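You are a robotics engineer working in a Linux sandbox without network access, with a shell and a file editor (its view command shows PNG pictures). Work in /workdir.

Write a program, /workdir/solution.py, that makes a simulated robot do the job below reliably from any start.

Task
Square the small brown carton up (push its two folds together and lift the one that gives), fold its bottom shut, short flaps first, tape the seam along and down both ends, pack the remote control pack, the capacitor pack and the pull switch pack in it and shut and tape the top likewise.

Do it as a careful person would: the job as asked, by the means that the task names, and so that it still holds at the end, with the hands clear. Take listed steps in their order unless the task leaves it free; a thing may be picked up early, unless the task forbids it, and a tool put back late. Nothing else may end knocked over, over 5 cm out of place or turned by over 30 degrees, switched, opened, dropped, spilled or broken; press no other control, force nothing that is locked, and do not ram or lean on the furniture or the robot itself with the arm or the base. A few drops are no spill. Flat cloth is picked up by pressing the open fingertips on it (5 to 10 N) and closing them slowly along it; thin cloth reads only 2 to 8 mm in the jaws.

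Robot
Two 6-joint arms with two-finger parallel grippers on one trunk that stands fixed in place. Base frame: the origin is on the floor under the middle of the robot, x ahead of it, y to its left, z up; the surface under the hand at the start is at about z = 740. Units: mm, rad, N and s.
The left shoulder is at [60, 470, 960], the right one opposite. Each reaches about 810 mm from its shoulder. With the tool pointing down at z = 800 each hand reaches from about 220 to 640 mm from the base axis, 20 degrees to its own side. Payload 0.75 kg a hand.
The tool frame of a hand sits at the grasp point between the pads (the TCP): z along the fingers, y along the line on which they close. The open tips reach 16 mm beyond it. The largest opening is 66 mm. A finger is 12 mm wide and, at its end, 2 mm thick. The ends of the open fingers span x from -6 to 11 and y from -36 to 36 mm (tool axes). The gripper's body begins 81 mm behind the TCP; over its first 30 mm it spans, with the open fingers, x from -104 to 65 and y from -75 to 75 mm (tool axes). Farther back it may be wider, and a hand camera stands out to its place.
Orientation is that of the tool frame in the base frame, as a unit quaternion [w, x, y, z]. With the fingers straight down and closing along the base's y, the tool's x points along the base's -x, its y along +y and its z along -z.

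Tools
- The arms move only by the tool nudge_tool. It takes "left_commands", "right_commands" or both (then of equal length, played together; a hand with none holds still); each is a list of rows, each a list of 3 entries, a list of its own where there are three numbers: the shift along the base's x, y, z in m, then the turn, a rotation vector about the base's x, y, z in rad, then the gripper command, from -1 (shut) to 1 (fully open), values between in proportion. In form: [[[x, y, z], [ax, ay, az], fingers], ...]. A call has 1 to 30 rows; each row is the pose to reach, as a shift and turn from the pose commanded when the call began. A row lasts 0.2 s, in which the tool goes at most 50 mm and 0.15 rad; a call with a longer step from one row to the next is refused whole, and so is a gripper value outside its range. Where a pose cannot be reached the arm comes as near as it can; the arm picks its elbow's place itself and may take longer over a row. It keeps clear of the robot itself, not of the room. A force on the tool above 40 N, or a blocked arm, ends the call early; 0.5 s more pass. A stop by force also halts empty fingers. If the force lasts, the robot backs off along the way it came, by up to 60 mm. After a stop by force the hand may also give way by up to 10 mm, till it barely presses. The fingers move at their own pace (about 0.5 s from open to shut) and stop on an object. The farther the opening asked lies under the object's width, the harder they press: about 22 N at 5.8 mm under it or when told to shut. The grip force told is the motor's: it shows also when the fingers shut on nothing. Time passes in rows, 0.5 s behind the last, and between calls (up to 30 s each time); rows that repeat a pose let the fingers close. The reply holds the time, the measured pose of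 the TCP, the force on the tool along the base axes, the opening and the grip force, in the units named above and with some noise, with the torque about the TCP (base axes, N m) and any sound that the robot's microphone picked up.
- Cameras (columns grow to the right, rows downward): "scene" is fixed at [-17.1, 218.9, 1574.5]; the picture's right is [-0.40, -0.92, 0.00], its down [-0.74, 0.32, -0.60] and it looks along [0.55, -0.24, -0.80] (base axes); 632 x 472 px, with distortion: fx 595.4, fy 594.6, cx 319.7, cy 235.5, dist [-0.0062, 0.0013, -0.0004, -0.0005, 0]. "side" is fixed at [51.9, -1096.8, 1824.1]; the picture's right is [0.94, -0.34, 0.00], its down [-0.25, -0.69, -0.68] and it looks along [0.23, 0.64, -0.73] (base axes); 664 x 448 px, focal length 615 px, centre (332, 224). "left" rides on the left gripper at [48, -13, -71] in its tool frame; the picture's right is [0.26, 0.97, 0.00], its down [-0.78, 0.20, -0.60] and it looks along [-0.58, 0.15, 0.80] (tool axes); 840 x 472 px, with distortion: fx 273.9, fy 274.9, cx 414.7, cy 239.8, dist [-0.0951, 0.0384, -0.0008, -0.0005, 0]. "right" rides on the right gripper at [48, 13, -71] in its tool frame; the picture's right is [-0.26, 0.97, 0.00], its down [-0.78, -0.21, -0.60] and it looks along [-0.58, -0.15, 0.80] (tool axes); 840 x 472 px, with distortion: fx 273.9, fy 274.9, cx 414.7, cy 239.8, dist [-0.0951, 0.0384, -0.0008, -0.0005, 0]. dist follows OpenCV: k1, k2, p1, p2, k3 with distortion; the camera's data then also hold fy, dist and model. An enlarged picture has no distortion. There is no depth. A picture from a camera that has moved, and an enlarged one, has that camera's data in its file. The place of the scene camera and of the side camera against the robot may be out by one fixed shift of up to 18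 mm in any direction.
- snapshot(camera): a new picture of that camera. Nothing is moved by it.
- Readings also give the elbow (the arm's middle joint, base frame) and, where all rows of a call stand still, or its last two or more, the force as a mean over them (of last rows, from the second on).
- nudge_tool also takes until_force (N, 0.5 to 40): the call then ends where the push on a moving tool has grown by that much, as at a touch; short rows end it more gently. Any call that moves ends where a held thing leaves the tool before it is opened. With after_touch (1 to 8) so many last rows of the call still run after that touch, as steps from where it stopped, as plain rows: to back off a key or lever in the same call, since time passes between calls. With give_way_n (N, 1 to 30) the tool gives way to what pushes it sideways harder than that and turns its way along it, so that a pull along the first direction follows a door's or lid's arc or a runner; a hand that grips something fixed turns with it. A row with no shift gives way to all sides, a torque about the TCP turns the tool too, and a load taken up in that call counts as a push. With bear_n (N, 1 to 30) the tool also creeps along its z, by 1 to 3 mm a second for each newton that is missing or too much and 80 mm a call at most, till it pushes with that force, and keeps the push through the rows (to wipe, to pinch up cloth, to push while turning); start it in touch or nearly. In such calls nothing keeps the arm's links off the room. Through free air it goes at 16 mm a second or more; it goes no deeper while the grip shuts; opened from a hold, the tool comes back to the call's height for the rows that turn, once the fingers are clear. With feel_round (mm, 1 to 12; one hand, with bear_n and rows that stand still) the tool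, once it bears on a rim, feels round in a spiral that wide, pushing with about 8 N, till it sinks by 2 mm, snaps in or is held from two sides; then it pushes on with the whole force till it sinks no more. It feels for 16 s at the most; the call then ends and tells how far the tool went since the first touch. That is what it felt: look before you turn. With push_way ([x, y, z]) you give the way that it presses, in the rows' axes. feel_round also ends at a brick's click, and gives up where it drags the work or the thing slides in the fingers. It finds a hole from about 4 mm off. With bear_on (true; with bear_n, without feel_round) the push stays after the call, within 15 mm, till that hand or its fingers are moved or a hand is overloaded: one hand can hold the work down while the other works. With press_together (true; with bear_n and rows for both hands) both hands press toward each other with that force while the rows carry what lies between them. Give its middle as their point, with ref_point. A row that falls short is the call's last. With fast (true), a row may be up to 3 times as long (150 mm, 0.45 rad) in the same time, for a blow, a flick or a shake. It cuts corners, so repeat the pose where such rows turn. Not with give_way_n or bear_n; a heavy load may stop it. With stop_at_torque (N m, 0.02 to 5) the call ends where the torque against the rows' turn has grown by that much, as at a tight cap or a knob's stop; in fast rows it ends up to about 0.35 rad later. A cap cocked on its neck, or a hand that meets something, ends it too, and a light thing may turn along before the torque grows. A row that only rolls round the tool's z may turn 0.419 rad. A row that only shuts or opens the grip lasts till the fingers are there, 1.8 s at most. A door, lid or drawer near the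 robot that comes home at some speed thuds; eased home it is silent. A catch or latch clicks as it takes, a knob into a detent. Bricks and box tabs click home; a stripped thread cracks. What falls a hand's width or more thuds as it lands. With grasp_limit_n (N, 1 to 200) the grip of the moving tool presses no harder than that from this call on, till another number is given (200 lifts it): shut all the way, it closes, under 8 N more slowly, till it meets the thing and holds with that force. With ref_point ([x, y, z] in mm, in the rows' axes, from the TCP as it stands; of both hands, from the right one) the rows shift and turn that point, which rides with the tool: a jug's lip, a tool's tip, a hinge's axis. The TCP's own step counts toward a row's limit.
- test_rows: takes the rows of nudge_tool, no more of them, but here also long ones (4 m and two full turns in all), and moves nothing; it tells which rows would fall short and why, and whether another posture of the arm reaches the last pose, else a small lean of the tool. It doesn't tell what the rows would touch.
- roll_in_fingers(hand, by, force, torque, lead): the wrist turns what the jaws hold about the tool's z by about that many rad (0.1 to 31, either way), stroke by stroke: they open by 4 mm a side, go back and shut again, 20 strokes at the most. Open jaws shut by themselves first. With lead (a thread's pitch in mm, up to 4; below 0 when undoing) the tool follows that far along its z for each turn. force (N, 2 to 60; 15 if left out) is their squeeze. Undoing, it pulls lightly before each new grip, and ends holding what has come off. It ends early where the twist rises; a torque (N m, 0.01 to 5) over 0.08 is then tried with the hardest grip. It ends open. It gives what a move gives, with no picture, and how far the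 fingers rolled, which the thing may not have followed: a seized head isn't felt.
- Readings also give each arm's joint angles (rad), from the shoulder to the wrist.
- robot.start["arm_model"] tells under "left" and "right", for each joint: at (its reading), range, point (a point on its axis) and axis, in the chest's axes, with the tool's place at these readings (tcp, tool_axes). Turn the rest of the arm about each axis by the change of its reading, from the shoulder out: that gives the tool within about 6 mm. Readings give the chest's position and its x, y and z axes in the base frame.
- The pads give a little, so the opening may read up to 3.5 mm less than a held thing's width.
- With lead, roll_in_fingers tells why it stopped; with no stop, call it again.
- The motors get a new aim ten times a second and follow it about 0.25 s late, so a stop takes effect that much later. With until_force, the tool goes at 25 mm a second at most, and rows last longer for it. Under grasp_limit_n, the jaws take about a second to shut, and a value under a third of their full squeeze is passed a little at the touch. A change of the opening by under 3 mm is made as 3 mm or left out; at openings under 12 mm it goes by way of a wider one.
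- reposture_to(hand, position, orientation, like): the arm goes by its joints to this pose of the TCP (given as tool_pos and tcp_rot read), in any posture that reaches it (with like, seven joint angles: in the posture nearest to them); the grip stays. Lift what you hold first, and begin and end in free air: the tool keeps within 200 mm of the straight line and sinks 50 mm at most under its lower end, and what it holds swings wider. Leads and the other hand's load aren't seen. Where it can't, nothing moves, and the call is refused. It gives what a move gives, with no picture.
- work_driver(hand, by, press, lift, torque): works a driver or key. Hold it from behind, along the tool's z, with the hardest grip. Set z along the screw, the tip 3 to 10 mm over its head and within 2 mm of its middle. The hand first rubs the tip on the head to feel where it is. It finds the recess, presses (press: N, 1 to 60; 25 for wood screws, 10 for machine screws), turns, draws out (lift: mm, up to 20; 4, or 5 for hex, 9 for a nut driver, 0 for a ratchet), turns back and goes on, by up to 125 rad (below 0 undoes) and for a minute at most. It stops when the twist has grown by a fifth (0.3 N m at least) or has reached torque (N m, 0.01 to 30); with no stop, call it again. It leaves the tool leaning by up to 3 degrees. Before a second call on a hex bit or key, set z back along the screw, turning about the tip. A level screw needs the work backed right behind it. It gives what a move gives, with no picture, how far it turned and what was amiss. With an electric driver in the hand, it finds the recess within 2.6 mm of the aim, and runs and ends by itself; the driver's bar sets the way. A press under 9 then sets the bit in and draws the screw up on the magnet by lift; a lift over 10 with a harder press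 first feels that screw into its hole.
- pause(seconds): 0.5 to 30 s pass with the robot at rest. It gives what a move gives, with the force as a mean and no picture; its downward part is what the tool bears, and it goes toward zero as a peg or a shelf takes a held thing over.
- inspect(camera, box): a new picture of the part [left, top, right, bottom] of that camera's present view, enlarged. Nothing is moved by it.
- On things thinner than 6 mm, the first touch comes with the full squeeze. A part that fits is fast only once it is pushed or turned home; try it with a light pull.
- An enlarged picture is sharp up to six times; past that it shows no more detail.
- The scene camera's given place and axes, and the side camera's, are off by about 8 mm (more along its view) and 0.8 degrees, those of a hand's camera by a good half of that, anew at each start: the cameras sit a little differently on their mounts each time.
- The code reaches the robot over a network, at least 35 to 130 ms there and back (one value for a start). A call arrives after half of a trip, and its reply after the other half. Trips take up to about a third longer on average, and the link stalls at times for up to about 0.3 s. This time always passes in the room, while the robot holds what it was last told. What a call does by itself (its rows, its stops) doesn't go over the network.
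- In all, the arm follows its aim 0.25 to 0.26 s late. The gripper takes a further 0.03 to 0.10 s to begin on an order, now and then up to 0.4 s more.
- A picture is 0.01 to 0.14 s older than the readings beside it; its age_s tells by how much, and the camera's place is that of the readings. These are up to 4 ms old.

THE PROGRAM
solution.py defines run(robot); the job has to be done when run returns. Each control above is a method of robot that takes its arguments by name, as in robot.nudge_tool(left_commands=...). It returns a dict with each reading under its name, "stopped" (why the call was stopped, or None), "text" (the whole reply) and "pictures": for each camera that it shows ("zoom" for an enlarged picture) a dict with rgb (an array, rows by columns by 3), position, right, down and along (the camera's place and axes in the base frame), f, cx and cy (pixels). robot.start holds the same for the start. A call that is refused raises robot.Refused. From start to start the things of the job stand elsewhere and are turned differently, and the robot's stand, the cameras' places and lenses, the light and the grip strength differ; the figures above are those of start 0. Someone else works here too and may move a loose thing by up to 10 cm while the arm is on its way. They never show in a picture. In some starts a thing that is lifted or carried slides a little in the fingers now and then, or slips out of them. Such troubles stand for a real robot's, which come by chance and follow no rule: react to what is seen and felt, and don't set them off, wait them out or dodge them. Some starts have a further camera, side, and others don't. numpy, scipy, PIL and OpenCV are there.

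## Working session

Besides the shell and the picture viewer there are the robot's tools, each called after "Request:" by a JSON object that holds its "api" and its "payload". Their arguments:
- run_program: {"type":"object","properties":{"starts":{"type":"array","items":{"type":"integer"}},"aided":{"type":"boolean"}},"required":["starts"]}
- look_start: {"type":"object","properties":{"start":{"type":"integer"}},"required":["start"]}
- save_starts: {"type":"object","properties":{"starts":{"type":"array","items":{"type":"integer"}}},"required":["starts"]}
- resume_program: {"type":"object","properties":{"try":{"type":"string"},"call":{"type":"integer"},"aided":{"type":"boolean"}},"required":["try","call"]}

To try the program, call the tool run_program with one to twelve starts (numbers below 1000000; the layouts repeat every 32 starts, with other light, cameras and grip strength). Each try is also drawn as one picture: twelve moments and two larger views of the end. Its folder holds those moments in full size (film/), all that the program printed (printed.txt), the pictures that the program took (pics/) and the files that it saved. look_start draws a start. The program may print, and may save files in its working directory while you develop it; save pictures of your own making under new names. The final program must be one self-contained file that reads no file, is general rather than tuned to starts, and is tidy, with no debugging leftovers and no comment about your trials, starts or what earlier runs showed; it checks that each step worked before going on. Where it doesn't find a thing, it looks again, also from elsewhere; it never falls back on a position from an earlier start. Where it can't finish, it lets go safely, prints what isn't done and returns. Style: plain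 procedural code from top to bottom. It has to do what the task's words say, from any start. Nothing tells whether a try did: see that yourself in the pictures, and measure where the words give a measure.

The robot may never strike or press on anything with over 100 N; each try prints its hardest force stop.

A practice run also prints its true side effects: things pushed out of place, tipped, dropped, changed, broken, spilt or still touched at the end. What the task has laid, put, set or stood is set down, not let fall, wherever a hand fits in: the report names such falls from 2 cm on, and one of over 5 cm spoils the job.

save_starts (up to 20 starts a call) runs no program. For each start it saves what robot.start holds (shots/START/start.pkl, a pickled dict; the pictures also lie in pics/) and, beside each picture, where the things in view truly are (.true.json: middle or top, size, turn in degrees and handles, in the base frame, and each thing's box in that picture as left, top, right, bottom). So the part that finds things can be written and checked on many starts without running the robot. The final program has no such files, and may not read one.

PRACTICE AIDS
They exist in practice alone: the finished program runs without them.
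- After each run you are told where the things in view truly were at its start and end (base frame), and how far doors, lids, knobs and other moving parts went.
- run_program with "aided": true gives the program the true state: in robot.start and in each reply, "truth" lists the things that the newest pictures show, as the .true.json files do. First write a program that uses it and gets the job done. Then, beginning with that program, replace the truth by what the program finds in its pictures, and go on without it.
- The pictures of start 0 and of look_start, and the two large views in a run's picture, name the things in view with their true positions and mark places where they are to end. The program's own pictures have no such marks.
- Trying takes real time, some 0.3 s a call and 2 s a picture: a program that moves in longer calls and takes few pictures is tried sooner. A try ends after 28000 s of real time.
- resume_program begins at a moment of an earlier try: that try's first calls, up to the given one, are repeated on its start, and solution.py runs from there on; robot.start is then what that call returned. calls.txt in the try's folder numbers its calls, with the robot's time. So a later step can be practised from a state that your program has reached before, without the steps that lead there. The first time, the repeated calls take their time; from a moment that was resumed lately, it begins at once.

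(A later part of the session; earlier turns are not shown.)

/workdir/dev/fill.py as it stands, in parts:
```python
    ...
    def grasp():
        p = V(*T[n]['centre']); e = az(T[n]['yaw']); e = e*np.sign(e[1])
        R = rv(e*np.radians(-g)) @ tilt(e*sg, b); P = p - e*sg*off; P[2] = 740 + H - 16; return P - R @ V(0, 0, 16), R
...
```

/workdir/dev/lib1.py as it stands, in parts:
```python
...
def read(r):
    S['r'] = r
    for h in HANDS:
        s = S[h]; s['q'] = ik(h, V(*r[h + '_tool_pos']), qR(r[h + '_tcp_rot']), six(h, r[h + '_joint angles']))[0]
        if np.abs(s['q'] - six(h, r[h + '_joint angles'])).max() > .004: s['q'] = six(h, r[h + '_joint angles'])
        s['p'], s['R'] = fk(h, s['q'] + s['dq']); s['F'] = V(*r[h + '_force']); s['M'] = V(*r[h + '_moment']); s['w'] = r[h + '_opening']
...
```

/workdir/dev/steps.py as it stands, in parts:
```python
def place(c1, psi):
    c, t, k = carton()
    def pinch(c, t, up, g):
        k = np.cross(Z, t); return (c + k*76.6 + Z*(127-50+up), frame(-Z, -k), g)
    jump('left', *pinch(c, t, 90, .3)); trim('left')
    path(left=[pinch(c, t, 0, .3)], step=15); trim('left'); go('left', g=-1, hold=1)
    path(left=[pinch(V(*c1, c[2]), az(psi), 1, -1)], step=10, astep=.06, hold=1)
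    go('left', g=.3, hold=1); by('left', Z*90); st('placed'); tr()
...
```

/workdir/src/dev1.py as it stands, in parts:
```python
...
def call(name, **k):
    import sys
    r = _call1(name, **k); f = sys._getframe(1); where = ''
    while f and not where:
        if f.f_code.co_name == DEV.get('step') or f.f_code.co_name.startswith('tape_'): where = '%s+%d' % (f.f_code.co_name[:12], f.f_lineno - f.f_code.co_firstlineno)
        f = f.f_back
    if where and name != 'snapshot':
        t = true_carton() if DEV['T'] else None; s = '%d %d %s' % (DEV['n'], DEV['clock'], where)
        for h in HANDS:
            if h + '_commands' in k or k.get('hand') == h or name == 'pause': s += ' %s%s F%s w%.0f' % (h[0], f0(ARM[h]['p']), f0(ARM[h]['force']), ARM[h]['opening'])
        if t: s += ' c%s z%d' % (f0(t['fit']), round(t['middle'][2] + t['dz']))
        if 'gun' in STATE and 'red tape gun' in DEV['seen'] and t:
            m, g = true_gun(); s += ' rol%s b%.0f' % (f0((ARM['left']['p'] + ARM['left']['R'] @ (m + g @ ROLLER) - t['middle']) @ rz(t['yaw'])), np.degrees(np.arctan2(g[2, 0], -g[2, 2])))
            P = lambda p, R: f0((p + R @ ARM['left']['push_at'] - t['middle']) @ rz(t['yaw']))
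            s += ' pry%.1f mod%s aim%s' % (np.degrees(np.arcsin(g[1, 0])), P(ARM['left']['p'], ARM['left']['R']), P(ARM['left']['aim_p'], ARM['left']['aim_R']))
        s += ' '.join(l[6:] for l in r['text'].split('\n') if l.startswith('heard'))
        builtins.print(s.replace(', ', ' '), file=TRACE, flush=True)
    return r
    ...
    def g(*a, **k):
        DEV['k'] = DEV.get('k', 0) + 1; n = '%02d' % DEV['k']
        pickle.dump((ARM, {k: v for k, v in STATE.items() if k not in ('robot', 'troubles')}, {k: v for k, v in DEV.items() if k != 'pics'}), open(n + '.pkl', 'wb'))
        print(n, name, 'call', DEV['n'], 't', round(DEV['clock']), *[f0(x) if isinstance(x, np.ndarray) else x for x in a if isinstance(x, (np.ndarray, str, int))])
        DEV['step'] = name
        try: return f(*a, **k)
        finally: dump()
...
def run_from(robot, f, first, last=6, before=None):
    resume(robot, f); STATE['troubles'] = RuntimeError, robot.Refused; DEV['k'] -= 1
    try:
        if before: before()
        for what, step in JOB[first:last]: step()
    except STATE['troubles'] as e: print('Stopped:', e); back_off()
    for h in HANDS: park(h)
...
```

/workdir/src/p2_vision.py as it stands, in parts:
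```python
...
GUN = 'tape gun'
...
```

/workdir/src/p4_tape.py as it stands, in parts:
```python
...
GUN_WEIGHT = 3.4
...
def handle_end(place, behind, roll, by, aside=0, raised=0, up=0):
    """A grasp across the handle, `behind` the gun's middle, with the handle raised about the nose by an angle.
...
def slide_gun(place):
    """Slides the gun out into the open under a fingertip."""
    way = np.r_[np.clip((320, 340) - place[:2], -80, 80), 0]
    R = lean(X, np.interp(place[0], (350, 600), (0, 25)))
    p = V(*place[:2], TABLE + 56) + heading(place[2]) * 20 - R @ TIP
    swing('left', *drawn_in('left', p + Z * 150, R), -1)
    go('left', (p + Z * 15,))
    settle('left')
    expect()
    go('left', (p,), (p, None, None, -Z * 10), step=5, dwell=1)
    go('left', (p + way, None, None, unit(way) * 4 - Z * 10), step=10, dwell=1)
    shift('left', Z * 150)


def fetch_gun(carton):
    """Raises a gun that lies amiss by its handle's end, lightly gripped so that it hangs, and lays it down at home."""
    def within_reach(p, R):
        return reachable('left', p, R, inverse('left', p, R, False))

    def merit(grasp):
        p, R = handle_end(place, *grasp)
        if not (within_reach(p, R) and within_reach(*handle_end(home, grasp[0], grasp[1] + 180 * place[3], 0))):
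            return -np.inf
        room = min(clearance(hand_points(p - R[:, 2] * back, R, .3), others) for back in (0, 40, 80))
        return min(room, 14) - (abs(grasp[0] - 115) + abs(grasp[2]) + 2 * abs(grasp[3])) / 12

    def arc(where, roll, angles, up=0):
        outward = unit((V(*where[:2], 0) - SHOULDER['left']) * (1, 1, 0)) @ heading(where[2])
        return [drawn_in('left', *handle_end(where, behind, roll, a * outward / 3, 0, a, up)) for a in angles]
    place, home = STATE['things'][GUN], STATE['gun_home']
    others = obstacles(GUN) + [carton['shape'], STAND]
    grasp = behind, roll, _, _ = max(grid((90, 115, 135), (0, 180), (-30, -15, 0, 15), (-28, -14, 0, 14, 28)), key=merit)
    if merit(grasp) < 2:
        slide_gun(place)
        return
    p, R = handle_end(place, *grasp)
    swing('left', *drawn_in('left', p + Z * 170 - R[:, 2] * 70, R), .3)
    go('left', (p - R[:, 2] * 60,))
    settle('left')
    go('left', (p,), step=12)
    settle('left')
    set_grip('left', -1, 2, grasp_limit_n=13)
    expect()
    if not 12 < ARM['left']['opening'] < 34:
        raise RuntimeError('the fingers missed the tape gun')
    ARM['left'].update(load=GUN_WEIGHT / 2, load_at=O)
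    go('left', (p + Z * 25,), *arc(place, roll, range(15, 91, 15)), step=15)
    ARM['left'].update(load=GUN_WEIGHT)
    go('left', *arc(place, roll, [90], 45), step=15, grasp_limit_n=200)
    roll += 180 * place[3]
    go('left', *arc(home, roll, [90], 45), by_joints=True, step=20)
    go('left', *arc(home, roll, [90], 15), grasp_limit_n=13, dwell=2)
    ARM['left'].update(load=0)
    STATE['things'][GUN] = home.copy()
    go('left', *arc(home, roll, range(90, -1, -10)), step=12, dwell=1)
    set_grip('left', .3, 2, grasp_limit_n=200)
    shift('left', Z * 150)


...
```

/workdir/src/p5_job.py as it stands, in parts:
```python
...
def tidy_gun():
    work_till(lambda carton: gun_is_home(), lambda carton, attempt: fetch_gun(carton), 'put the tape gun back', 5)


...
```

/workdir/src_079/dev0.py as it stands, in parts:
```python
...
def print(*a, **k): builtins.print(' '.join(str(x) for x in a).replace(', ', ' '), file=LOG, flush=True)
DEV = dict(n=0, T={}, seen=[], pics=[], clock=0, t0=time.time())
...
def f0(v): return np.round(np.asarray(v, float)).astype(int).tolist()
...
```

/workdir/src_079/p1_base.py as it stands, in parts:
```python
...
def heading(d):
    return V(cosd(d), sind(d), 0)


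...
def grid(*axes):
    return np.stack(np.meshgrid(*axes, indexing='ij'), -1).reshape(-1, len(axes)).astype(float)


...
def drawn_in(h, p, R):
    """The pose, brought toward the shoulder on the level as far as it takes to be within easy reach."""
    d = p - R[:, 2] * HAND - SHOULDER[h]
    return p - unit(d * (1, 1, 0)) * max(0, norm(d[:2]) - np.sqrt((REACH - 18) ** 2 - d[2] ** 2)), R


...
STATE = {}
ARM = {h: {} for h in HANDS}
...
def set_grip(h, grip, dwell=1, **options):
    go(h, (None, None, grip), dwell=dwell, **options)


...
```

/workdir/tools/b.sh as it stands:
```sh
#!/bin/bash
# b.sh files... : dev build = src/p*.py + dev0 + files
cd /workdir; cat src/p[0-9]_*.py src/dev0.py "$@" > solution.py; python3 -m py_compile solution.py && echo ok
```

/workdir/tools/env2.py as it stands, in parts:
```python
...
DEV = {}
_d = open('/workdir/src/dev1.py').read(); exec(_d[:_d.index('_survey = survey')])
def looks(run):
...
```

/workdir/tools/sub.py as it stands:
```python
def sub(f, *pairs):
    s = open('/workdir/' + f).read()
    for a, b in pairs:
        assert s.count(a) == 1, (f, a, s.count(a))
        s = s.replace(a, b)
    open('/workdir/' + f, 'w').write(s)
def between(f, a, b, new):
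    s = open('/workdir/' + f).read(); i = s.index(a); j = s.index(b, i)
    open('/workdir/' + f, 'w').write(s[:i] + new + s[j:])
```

Request:
{"api": "resume_program", "payload": {"try": "079_start2", "call": 422, "aided": true}}

```text
start 2: the program ran to its end; ended at 925 s after 75 calls; force stops 1, the hardest at 44 N; side effects: none; picture: runs/083_start2/film.png
truly, at the start (base frame, mm): remote control pack middle [560.0, -170.0, 755.0], turned -112.0 degrees; small brown carton inside top [349.0, 31.0, 818.0], turned -92.0 degrees; capacitor pack middle [584.0, -300.0, 759.0], turned -99.0 degrees; pull switch pack middle [496.0, -300.0, 757.0], turned -83.0 degrees; small brown carton left bottom flap middle [310.0, 68.0, 748.0], turned to 0.0 degrees (shut 90.0, open 0.0); small brown carton left wall middle [395.0, 64.0, 748.0], turned to 2.0 degrees (shut 90.0, open 0.0); small brown carton front bottom flap middle [304.0, 33.0, 742.0], turned to 0.0 degrees (shut 90.0, open 0.0); small brown carton left top flap middle [480.0, 61.0, 748.0], turned to 0.0 degrees (shut 90.0, open 0.0); small brown carton front top flap middle [482.0, 26.0, 742.0], turned to 0.0 degrees (shut 90.0, open 0.0); small brown carton back bottom flap middle [298.0, -117.0, 751.0], turned to 0.0 degrees (shut 90.0, open 0.0); small brown carton back wall middle [387.0, -120.0, 751.0], turned to 178.0 degrees (shut 90.0, open 0.0); small brown carton right wall middle [385.0, -156.0, 744.0], turned to 2.0 degrees (shut 90.0, open 0.0); small brown carton right bottom flap middle [300.0, -152.0, 744.0], turned to -0.0 degrees (shut 90.0, open 0.0); small brown carton right top flap middle [470.0, -159.0, 744.0], turned to -0.0 degrees (shut 90.0,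 open 0.0); small brown carton back top flap middle [475.0, -124.0, 751.0], turned to 0.0 degrees (shut 90.0, open 0.0); red tape gun middle [404.0, 278.0, 769.0], turned 25.0 degrees
truly, at the end (base frame, mm): small brown carton middle [364.0, -53.0, 792.0], turned -142.0 degrees; remote control pack middle [359.0, -4.0, 762.0], turned -145.0 degrees; small brown carton inside top [317.0, 8.0, 748.0], turned -142.0 degrees; capacitor pack middle [341.0, 67.0, 766.0], turned -140.0 degrees; pull switch pack middle [269.0, 20.0, 764.0], turned -144.0 degrees; red tape gun middle [404.0, 175.0, 827.0], turned -63.0 degrees; small brown carton back top flap middle [283.0, 49.0, 873.0], turned to 37.9 degrees (shut 90.0, open 0.0); small brown carton front top flap middle [350.0, -35.0, 874.0], turned to 36.4 degrees (shut 90.0, open 0.0); small brown carton left top flap middle [375.0, 52.0, 841.0], turned to 86.6 degrees (shut 90.0, open 0.0); small brown carton left wall middle [405.0, 76.0, 792.0], turned to 89.1 degrees (shut 90.0, open 0.0); small brown carton right top flap middle [258.0, -37.0, 841.0], turned to 86.7 degrees (shut 90.0, open 0.0); small brown carton back wall middle [269.0, 68.0, 792.0], turned to 90.9 degrees (shut 90.0, open 0.0); small brown carton right wall middle [228.0, -61.0, 792.0], turned to 89.1 degrees (shut 90.0, open 0.0); small brown carton left bottom flap middle [375.0, 52.0, 745.0], turned to 89.7 degrees (shut 90.0, open 0.0); small brown carton back bottom flap middle [292.0, 38.0, 742.0], turned to 90.0 degrees (shut 90.0, open 0.0); teal t-shirt middle [430.0, 630.0, 762.0], its own corners (two of the hem, then the upper outer ends) [[379.0, 607.0, 743.0], [434.0, 636.0, 742.0], [462.0, 568.0, 741.0], [386.0, 745.0, 741.0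]], the middle of its top edge [475.0, 665.0, 742.0], 22% lying open
truly, parts that move: small brown carton left bottom flap turns from 90 (shut) to 0 (open) degrees: 0 at the start, 0 to 89.7 on the way, 89.7 at the end; small brown carton left wall turns from 90 (shut) to 0 (open) degrees: 2 at the start, 2 to 89.1 on the way, 89.1 at the end; small brown carton front bottom flap turns from 90 (shut) to 0 (open) degrees: 0 at the start, 0 to 0 on the way, 0 at the end; small brown carton left top flap turns from 90 (shut) to 0 (open) degrees: 0 at the start, 0 to 89.7 on the way, 86.6 at the end; small brown carton front top flap turns from 90 (shut) to 0 (open) degrees: 0 at the start, 0 to 89.3 on the way, 36.4 at the end; small brown carton back bottom flap turns from 90 (shut) to 0 (open) degrees: 0 at the start, 0 to 90 on the way, 90 at the end; small brown carton back wall turns from 90 (shut) to 0 (open) degrees: 178 at the start, 90.9 to 178 on the way, 90.9 at the end; small brown carton right wall turns from 90 (shut) to 0 (open) degrees: 2 at the start, 2 to 89.1 on the way, 89.1 at the end
```

```bash
cd /workdir; python3 - <<'E'
exec(open('/workdir/tools/sub.py').read())
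sub('src/dev1.py', ("        s += ' '.join(l[6:]", "        if DEV.get('step') == 'fetch_gun' and 'red tape gun' in DEV['seen']: g = DEV['T']['red tape gun']; s += ' GUN%s y%d t%d' % (f0(g['centre']), g['yaw'], g['tilt'])\n        s += ' '.join(l[6:]"))
E
cat runs/083_start2/log.txt | cut -c1-150; grep fetch runs/083_start2/trace.txt | sed -E 's/ c\[[^]]*\] z[0-9]+//' | cut -c1-120; python3 - <<'E'
import glob,cv2,numpy as np
F=sorted(glob.glob('/workdir/runs/083_start2/film/*.png')); print([f.split('/')[-1] for f in F])
ims=[cv2.resize(cv2.imread(f),(400,250)) for f in F[-9:]]
cv2.imwrite('/workdir/view/e.png',np.vstack([np.hstack(ims[i:i+3]) for i in (0,3,6)]))
E
```

```text
24 back_off call 422 t 804
    carton [315 9 39 90 36 86 37 86] m0.90
25 fetch_gun call 437 t 823
    carton [315 8 39 90 37 86 37 86] m0.91
26 fetch_gun call 453 t 845
   STOP 465 stopped in row 26 (left hand): the force on the tool passed its limit at 44 N (the readings are from
While trying to put the tape gun back: an arm was stopped: stopped in row 26 (left hand): the force on the tool passed its limit at 44 N (the readings
27 back_off call 467 t 882
    carton [315 8 39 90 37 86 37 85] m0.93
Stopped: the tape gun is not to be seen
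28 back_off call 489 t 914
END call 497 t 925 real 136
438 826 fetch_gun+19 l[293 339 1014] F[5 0 2] w0
439 828 fetch_gun+19 l[224 222 961] F[-3 3 -1] w0
440 830 fetch_gun+19 l[222 224 825] F[1 -1 3] w0
441 831 fetch_gun+19 l[223 222 826] F[0 0 -5] w0
442 832 fetch_gun+19 l[225 222 815] F[-1 1 28] w0
443 835 fetch_gun+19 l[305 300 815] F[-7 -2 17] w0
444 837 fetch_gun+19 l[304 302 964] F[0 0 -4] w0
454 848 fetch_gun+22 l[290 315 1014] F[4 -1 -1] w43
455 850 fetch_gun+22 l[274 183 998] F[-3 3 0] w43
456 852 fetch_gun+23 l[272 181 818] F[1 -1 1] w43
457 854 fetch_gun+25 l[271 165 761] F[-2 4 2] w43
458 856 fetch_gun+27 l[272 163 761] F[-3 3 1] w22
459 863 fetch_gun+32 l[296 415 1009] F[-3 0 -5] w22
460 863 fetch_gun+32 l[298 428 1008] F[-4 -1 -2] w22
461 865 fetch_gun+34 l[297 429 1054] F[1 0 -7] w22
462 871 fetch_gun+36 l[497 370 1063] F[-7 3 -6] w22
463 874 fetch_gun+36 l[548 326 1056] F[-9 4 -8] w22
464 875 fetch_gun+37 l[547 326 1027] F[9 -2 2] w22
465 881 fetch_gun+40 l[367 236 923] F[-1 -1 3] w56
466 881 fetch_gun+40 l[368 234 924] F[2 -2 3] w54
467 882 fetch_gun+40 r[323 -266 1043] F[-1 -1 -2] w66
['00_803s.png', '01_803s.png', '02_849s.png', '03_849s.png', '04_849s.png', '05_849s.png', '06_895s.png', '07_895s.png', '08_895s.png', '09_895s.png', '10_925s.png', '11_925s.png']
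```

View /workdir/view/e.png

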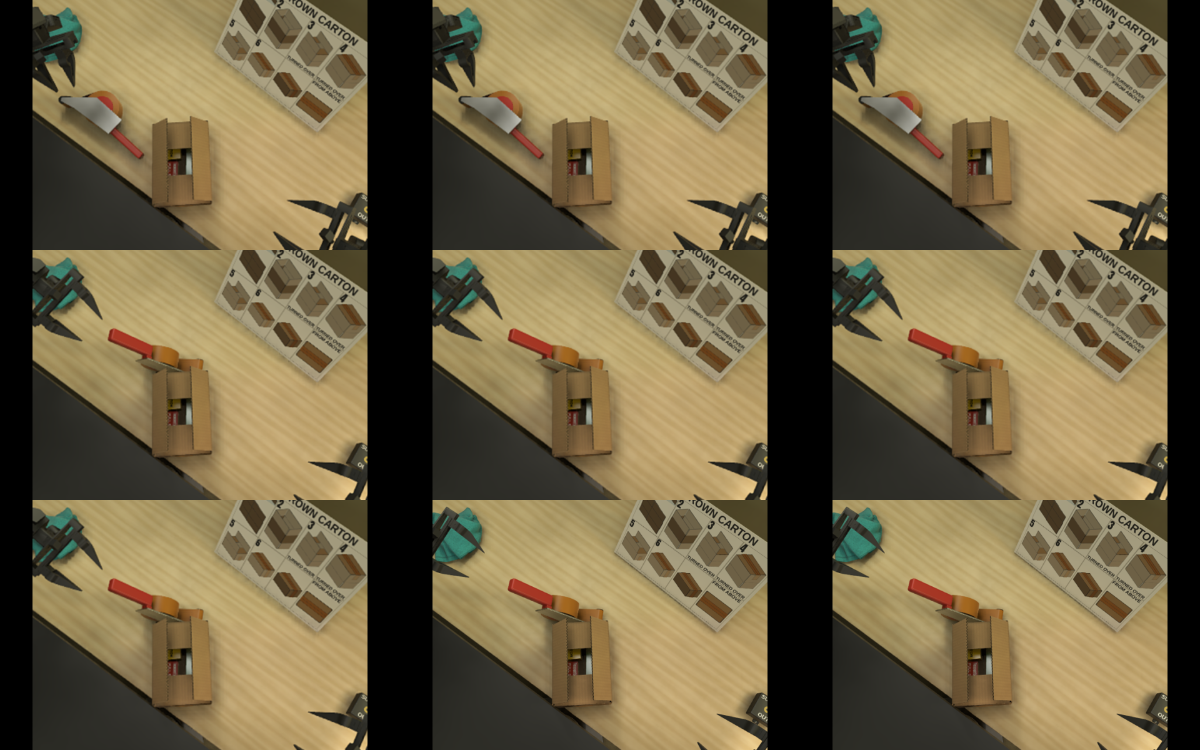

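```bash
cd /workdir; cat > src/x3.py <<'E'
_go = go
def go(h, *w, **k):
    if DEV.get('step') == 'fetch_gun' and len(w) > 4:
        for i in range(0, len(w), 2): _go(h, *w[i:i+2], **k)
    else: _go(h, *w, **k)
def main(robot):
    run_from(robot, '083_start2/26.pkl', 6, 6, lambda: (fetch_gun(STATE['carton']), tidy_gun()))
E
tools/b.sh src/dev1.py src/x3.py
```

```text
ok
```

Request:
{"api": "resume_program", "payload": {"try": "083_start2", "call": 453, "aided": true}}

```text
start 2: the program ran to its end; ended at 897 s after 27 calls; force stops 1, the hardest at 45 N; side effects: none; picture: runs/084_start2/film.png
truly, at the start (base frame, mm): remote control pack middle [560.0, -170.0, 755.0], turned -112.0 degrees; small brown carton inside top [349.0, 31.0, 818.0], turned -92.0 degrees; capacitor pack middle [584.0, -300.0, 759.0], turned -99.0 degrees; pull switch pack middle [496.0, -300.0, 757.0], turned -83.0 degrees; small brown carton left bottom flap middle [310.0, 68.0, 748.0], turned to 0.0 degrees (shut 90.0, open 0.0); small brown carton left wall middle [395.0, 64.0, 748.0], turned to 2.0 degrees (shut 90.0, open 0.0); small brown carton front bottom flap middle [304.0, 33.0, 742.0], turned to 0.0 degrees (shut 90.0, open 0.0); small brown carton left top flap middle [480.0, 61.0, 748.0], turned to 0.0 degrees (shut 90.0, open 0.0); small brown carton front top flap middle [482.0, 26.0, 742.0], turned to 0.0 degrees (shut 90.0, open 0.0); small brown carton back bottom flap middle [298.0, -117.0, 751.0], turned to 0.0 degrees (shut 90.0, open 0.0); small brown carton back wall middle [387.0, -120.0, 751.0], turned to 178.0 degrees (shut 90.0, open 0.0); small brown carton right wall middle [385.0, -156.0, 744.0], turned to 2.0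 degrees (shut 90.0, open 0.0); small brown carton right bottom flap middle [300.0, -152.0, 744.0], turned to -0.0 degrees (shut 90.0, open 0.0); small brown carton right top flap middle [470.0, -159.0, 744.0], turned to -0.0 degrees (shut 90.0, open 0.0); small brown carton back top flap middle [475.0, -124.0, 751.0], turned to 0.0 degrees (shut 90.0, open 0.0); red tape gun middle [404.0, 278.0, 769.0], turned 25.0 degrees
truly, at the end (base frame, mm): small brown carton middle [364.0, -53.0, 792.0], turned -142.0 degrees; remote control pack middle [359.0, -4.0, 762.0], turned -145.0 degrees; small brown carton inside top [317.0, 8.0, 748.0], turned -142.0 degrees; capacitor pack middle [341.0, 67.0, 766.0], turned -140.0 degrees; pull switch pack middle [269.0, 20.0, 764.0], turned -144.0 degrees; red tape gun middle [403.0, 176.0, 827.0], turned -63.0 degrees; small brown carton back top flap middle [283.0, 49.0, 873.0], turned to 37.9 degrees (shut 90.0, open 0.0); small brown carton front top flap middle [350.0, -35.0, 874.0], turned to 36.4 degrees (shut 90.0, open 0.0); small brown carton left top flap middle [375.0, 52.0, 841.0], turned to 86.6 degrees (shut 90.0, open 0.0); small brown carton left wall middle [405.0, 76.0, 792.0], turned to 89.1 degrees (shut 90.0, open 0.0); small brown carton right top flap middle [258.0, -37.0, 841.0], turned to 86.7 degrees (shut 90.0, open 0.0); small brown carton back wall middle [269.0, 68.0, 792.0], turned to 90.9 degrees (shut 90.0, open 0.0); small brown carton right wall middle [228.0, -61.0, 792.0], turned to 89.1 degrees (shut 90.0, open 0.0); small brown carton left bottom flap middle [375.0, 52.0, 745.0], turned to 89.7 degrees (shut 90.0, open 0.0); small brown carton back bottom flap middle [292.0, 38.0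, 742.0], turned to 90.0 degrees (shut 90.0, open 0.0); teal t-shirt middle [430.0, 630.0, 762.0], its own corners (two of the hem, then the upper outer ends) [[379.0, 607.0, 743.0], [434.0, 636.0, 742.0], [462.0, 568.0, 741.0], [386.0, 745.0, 741.0]], the middle of its top edge [475.0, 665.0, 742.0], 22% lying open
truly, parts that move: small brown carton left bottom flap turns from 90 (shut) to 0 (open) degrees: 0 at the start, 0 to 89.7 on the way, 89.7 at the end; small brown carton left wall turns from 90 (shut) to 0 (open) degrees: 2 at the start, 2 to 89.1 on the way, 89.1 at the end; small brown carton front bottom flap turns from 90 (shut) to 0 (open) degrees: 0 at the start, 0 to 0 on the way, 0 at the end; small brown carton left top flap turns from 90 (shut) to 0 (open) degrees: 0 at the start, 0 to 89.7 on the way, 86.6 at the end; small brown carton front top flap turns from 90 (shut) to 0 (open) degrees: 0 at the start, 0 to 89.3 on the way, 36.4 at the end; small brown carton back bottom flap turns from 90 (shut) to 0 (open) degrees: 0 at the start, 0 to 90 on the way, 90 at the end; small brown carton back wall turns from 90 (shut) to 0 (open) degrees: 178 at the start, 90.9 to 178 on the way, 90.9 at the end; small brown carton right wall turns from 90 (shut) to 0 (open) degrees: 2 at the start, 2 to 89.1 on the way, 89.1 at the end
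```

```bash
cd /workdir; cat runs/084_start2/log.txt | cut -c1-120; grep fetch runs/084_start2/trace.txt | sed -E 's/ c\[[^]]*\] z[0-9]+//' | cut -c1-120 | head -30
```

```text
26 fetch_gun call 453 t 845
   STOP 470 stopped in row 5 (left hand): the force on the tool passed its limit at 45 N (the readings are from 
Stopped: an arm was stopped: stopped in row 5 (left hand): the force on the tool passed its limit at 45 N (the readings 
27 back_off call 472 t 884
END call 480 t 897 real 54
454 847 fetch_gun+22 l[290 315 1014] F[4 0 1] w43 GUN[303 276 767] y84 t176
455 848 fetch_gun+22 l[274 183 998] F[-3 4 -2] w43 GUN[303 276 767] y84 t176
456 850 fetch_gun+23 l[271 181 818] F[0 -1 1] w43 GUN[303 276 767] y84 t176
457 852 fetch_gun+25 l[272 166 761] F[-3 3 3] w43 GUN[303 276 767] y84 t176
458 854 fetch_gun+27 l[273 163 762] F[-2 2 2] w22 GUN[303 275 767] y84 t176
459 856 fetch_gun+32 l[271 174 825] F[0 0 -6] w22 GUN[303 288 796] y84 t168
460 858 fetch_gun+32 l[278 242 935] F[5 -3 -2] w22 GUN[308 333 853] y84 t140
461 861 fetch_gun+32 l[290 360 1001] F[0 -1 -7] w22 GUN[316 414 885] y84 t116
462 863 fetch_gun+32 l[299 428 1009] F[-4 -1 -3] w22 GUN[322 472 889] y85 t111
463 864 fetch_gun+34 l[298 429 1054] F[1 0 -8] w22 GUN[323 473 934] y85 t111
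464 870 fetch_gun+36 l[498 370 1064] F[-7 3 -8] w22 GUN[499 341 934] y-65 t103
465 873 fetch_gun+36 l[547 327 1056] F[-8 3 -8] w22 GUN[540 342 923] y-138 t91
466 874 fetch_gun+37 l[547 326 1026] F[9 -3 4] w22 GUN[541 342 893] y-128 t91
467 876 fetch_gun+40 l[508 308 1016] F[6 -2 7] w24 GUN[509 306 884] y-71 t91
468 878 fetch_gun+40 l[430 271 985] F[4 -2 8] w35 GUN[447 242 862] y-65 t90
469 881 fetch_gun+40 l[370 237 934] F[2 1 17] w50 GUN[403 177 827] y-65 t90
470 882 fetch_gun+40 l[366 235 921] F[-1 0 2] w58 GUN[402 179 827] y-63 t90
471 883 fetch_gun+40 l[367 234 922] F[0 0 3] w56 GUN[402 178 827] y-63 t90
472 884 fetch_gun+40 r[323 -266 1043] F[-1 -1 -1] w66 GUN[402 177 827] y-63 t90
```

```bash
cd /workdir; python3 - <<'E'
exec(open('/workdir/tools/sub.py').read())
between('src/p4_tape.py', "    def arc(where, roll", "    place, home = STATE['things'][GUN], STATE['gun_home']\n    others", '''    def raising(by, up=0):
        return drawn_in('left', *handle_end(place, behind, roll, by / 3, 0, by, up))

    def trailing(by, up=0):
        beyond = home + np.r_[heading(home[2]) * 1.3 * by, 0]
        return drawn_in('left', *handle_end(beyond, behind + by / 2, roll + 180 * place[3], .65 * by, 0, by, up))
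''')
between('src/p4_tape.py', "    go('left', (p + Z * 25,), *arc(", "    set_grip('left', .3, 2, grasp_limit_n=200)", '''    go('left', (p + Z * 25,), *map(raising, range(15, 76, 15)), step=15, by_joints=True)
    ARM['left'].update(load=GUN_WEIGHT)
    go('left', raising(75, 60), step=15, grasp_limit_n=200)
    go('left', trailing(70, 35), step=20, by_joints=True)
    ARM['left'].update(load=GUN_WEIGHT / 4)
    STATE['things'][GUN] = home.copy()
    go('left', *map(trailing, range(70, -1, -10)), step=12, dwell=1, by_joints=True)
    ARM['left'].update(load=0)
''')
sub('src/p4_tape.py', ("    set_grip('left', .3, 2, grasp_limit_n=200)", "    set_grip('left', .3, 2)"), ("grid((90, 115, 135), (0, 180)", "grid((85, 100, 115), (0, 180)"), ("abs(grasp[0] - 115)", "abs(grasp[0] - 100)"),
 ('''lightly gripped so that it hangs, and lays it down at home."""''', '''lightly gripped so that it hangs, and lays it down at home.

    It goes down with its nose trailing, for the roller would run off sideways under a push.
    """'''))
E
tools/b.sh src/dev1.py src/x3.py
```

```text
ok
```

Request:
{"api": "resume_program", "payload": {"try": "083_start2", "call": 453, "aided": true}}

```text
start 2: the program ran to its end; ended at 898 s after 26 calls; force stops 1, the hardest at 40 N; side effects: none; picture: runs/085_start2/film.png
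truly, at the start (base frame, mm): remote control pack middle [560.0, -170.0, 755.0], turned -112.0 degrees; small brown carton inside top [349.0, 31.0, 818.0], turned -92.0 degrees; capacitor pack middle [584.0, -300.0, 759.0], turned -99.0 degrees; pull switch pack middle [496.0, -300.0, 757.0], turned -83.0 degrees; small brown carton left bottom flap middle [310.0, 68.0, 748.0], turned to 0.0 degrees (shut 90.0, open 0.0); small brown carton left wall middle [395.0, 64.0, 748.0], turned to 2.0 degrees (shut 90.0, open 0.0); small brown carton front bottom flap middle [304.0, 33.0, 742.0], turned to 0.0 degrees (shut 90.0, open 0.0); small brown carton left top flap middle [480.0, 61.0, 748.0], turned to 0.0 degrees (shut 90.0, open 0.0); small brown carton front top flap middle [482.0, 26.0, 742.0], turned to 0.0 degrees (shut 90.0, open 0.0); small brown carton back bottom flap middle [298.0, -117.0, 751.0], turned to 0.0 degrees (shut 90.0, open 0.0); small brown carton back wall middle [387.0, -120.0, 751.0], turned to 178.0 degrees (shut 90.0, open 0.0); small brown carton right wall middle [385.0, -156.0, 744.0], turned to 2.0 degrees (shut 90.0, open 0.0); small brown carton right bottom flap middle [300.0, -152.0, 744.0], turned to -0.0 degrees (shut 90.0, open 0.0); small brown carton right top flap middle [470.0, -159.0, 744.0], turned to -0.0 degrees (shut 90.0, open 0.0); small brown carton back top flap middle [475.0, -124.0, 751.0], turned to 0.0 degrees (shut 90.0, open 0.0); red tape gun middle [404.0, 278.0, 769.0], turned 25.0 degrees
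truly, at the end (base frame, mm): small brown carton middle [364.0, -53.0, 792.0], turned -142.0 degrees; remote control pack middle [359.0, -4.0, 762.0], turned -145.0 degrees; small brown carton inside top [317.0, 8.0, 748.0], turned -142.0 degrees; capacitor pack middle [341.0, 67.0, 766.0], turned -140.0 degrees; pull switch pack middle [269.0, 20.0, 764.0], turned -144.0 degrees; red tape gun middle [419.0, 278.0, 769.0], turned 26.0 degrees; small brown carton back top flap middle [283.0, 49.0, 873.0], turned to 37.9 degrees (shut 90.0, open 0.0); small brown carton front top flap middle [350.0, -35.0, 874.0], turned to 36.4 degrees (shut 90.0, open 0.0); small brown carton left top flap middle [375.0, 52.0, 841.0], turned to 86.6 degrees (shut 90.0, open 0.0); small brown carton left wall middle [405.0, 76.0, 792.0], turned to 89.1 degrees (shut 90.0, open 0.0); small brown carton right top flap middle [258.0, -37.0, 841.0], turned to 86.7 degrees (shut 90.0, open 0.0); small brown carton back wall middle [269.0, 68.0, 792.0], turned to 90.9 degrees (shut 90.0, open 0.0); small brown carton right wall middle [228.0, -61.0, 792.0], turned to 89.1 degrees (shut 90.0, open 0.0); small brown carton left bottom flap middle [375.0, 52.0, 745.0], turned to 89.7 degrees (shut 90.0, open 0.0); small brown carton back bottom flap middle [292.0, 38.0, 742.0], turned to 90.0 degrees (shut 90.0, open 0.0); teal t-shirt middle [430.0, 630.0, 762.0], its own corners (two of the hem, then the upper outer ends) [[379.0, 607.0, 743.0], [434.0, 636.0, 742.0], [462.0, 568.0, 741.0], [386.0, 745.0, 741.0]], the middle of its top edge [475.0, 665.0, 742.0], 22% lying open
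truly, parts that move: small brown carton left bottom flap turns from 90 (shut) to 0 (open) degrees: 0 at the start, 0 to 89.7 on the way, 89.7 at the end; small brown carton left wall turns from 90 (shut) to 0 (open) degrees: 2 at the start, 2 to 89.1 on the way, 89.1 at the end; small brown carton front bottom flap turns from 90 (shut) to 0 (open) degrees: 0 at the start, 0 to 90 on the way, 90 at the end; small brown carton left top flap turns from 90 (shut) to 0 (open) degrees: 0 at the start, 0 to 86.6 on the way, 86.6 at the end; small brown carton front top flap turns from 90 (shut) to 0 (open) degrees: 0 at the start, 0 to 36.4 on the way, 36.4 at the end; small brown carton back bottom flap turns from 90 (shut) to 0 (open) degrees: 0 at the start, 0 to 90 on the way, 90 at the end; small brown carton back wall turns from 90 (shut) to 0 (open) degrees: 178 at the start, 90.9 to 178 on the way, 90.9 at the end; small brown carton right wall turns from 90 (shut) to 0 (open) degrees: 2 at the start, 2 to 89.1 on the way, 89.1 at the end
```

```bash
cd /workdir; cat runs/085_start2/log.txt | cut -c1-120; grep fetch runs/085_start2/trace.txt | sed -E 's/ c\[[^]]*\] z[0-9]+//' | cut -c1-120 | tail -n +5 | head -20
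```

```text
26 fetch_gun call 453 t 845
   STOP 468 stopped in row 10 (left hand): the force on the tool passed its limit at 40 N (the readings are from
Stopped: an arm was stopped: stopped in row 10 (left hand): the force on the tool passed its limit at 40 N (the readings
27 back_off call 470 t 884
END call 479 t 898 real 51
458 854 fetch_gun+33 l[271 182 759] F[0 -2 2] w22 GUN[302 276 767] y82 t176
459 856 fetch_gun+38 l[273 189 821] F[0 0 -7] w22 GUN[304 285 798] y83 t167
460 858 fetch_gun+38 l[280 252 926] F[0 0 -6] w22 GUN[310 333 857] y83 t138
461 861 fetch_gun+38 l[291 364 986] F[4 -3 -2] w22 GUN[315 415 887] y85 t113
462 862 fetch_gun+40 l[291 365 1046] F[0 0 -8] w22 GUN[315 406 942] y85 t107
463 869 fetch_gun+41 l[486 331 1045] F[-6 3 -6] w22 GUN[532 376 948] y41 t59
464 871 fetch_gun+41 l[541 324 1048] F[-5 3 -5] w22 GUN[584 362 947] y25 t58
465 874 fetch_gun+44 l[491 301 990] F[6 -4 0] w22 GUN[524 334 885] y24 t64
466 877 fetch_gun+44 l[406 258 924] F[2 -1 1] w22 GUN[478 308 846] y24 t35
467 879 fetch_gun+44 l[350 234 844] F[2 -1 1] w22 GUN[438 293 799] y24 t12
468 882 fetch_gun+44 l[332 217 783] F[1 -2 1] w22 GUN[421 279 773] y26 t6
469 883 fetch_gun+44 l[332 217 784] F[0 0 0] w22 GUN[421 279 773] y26 t6
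470 884 fetch_gun+44 r[323 -265 1043] F[0 0 0] w66 GUN[421 279 773] y26 t6
```

```bash
cd /workdir; python3 - <<'E'
exec(open('/workdir/tools/sub.py').read())
sub('src/p4_tape.py', ("    def trailing(by, up=0):\n        beyond = home + np.r_[heading(home[2]) * 1.3 * by, 0]\n", "    def trailing(by, up=4):\n        beyond, up = home + np.r_[heading(home[2]) * 1.3 * by, 0], up + 9 * place[3]\n"),
 ("TABLE + 56) + heading", "TABLE + 55 + 4 * place[3]) + heading"), ("trailing(70, 35)", "trailing(70, 30)"))
E
tools/b.sh src/dev1.py
```

```text
ok
```

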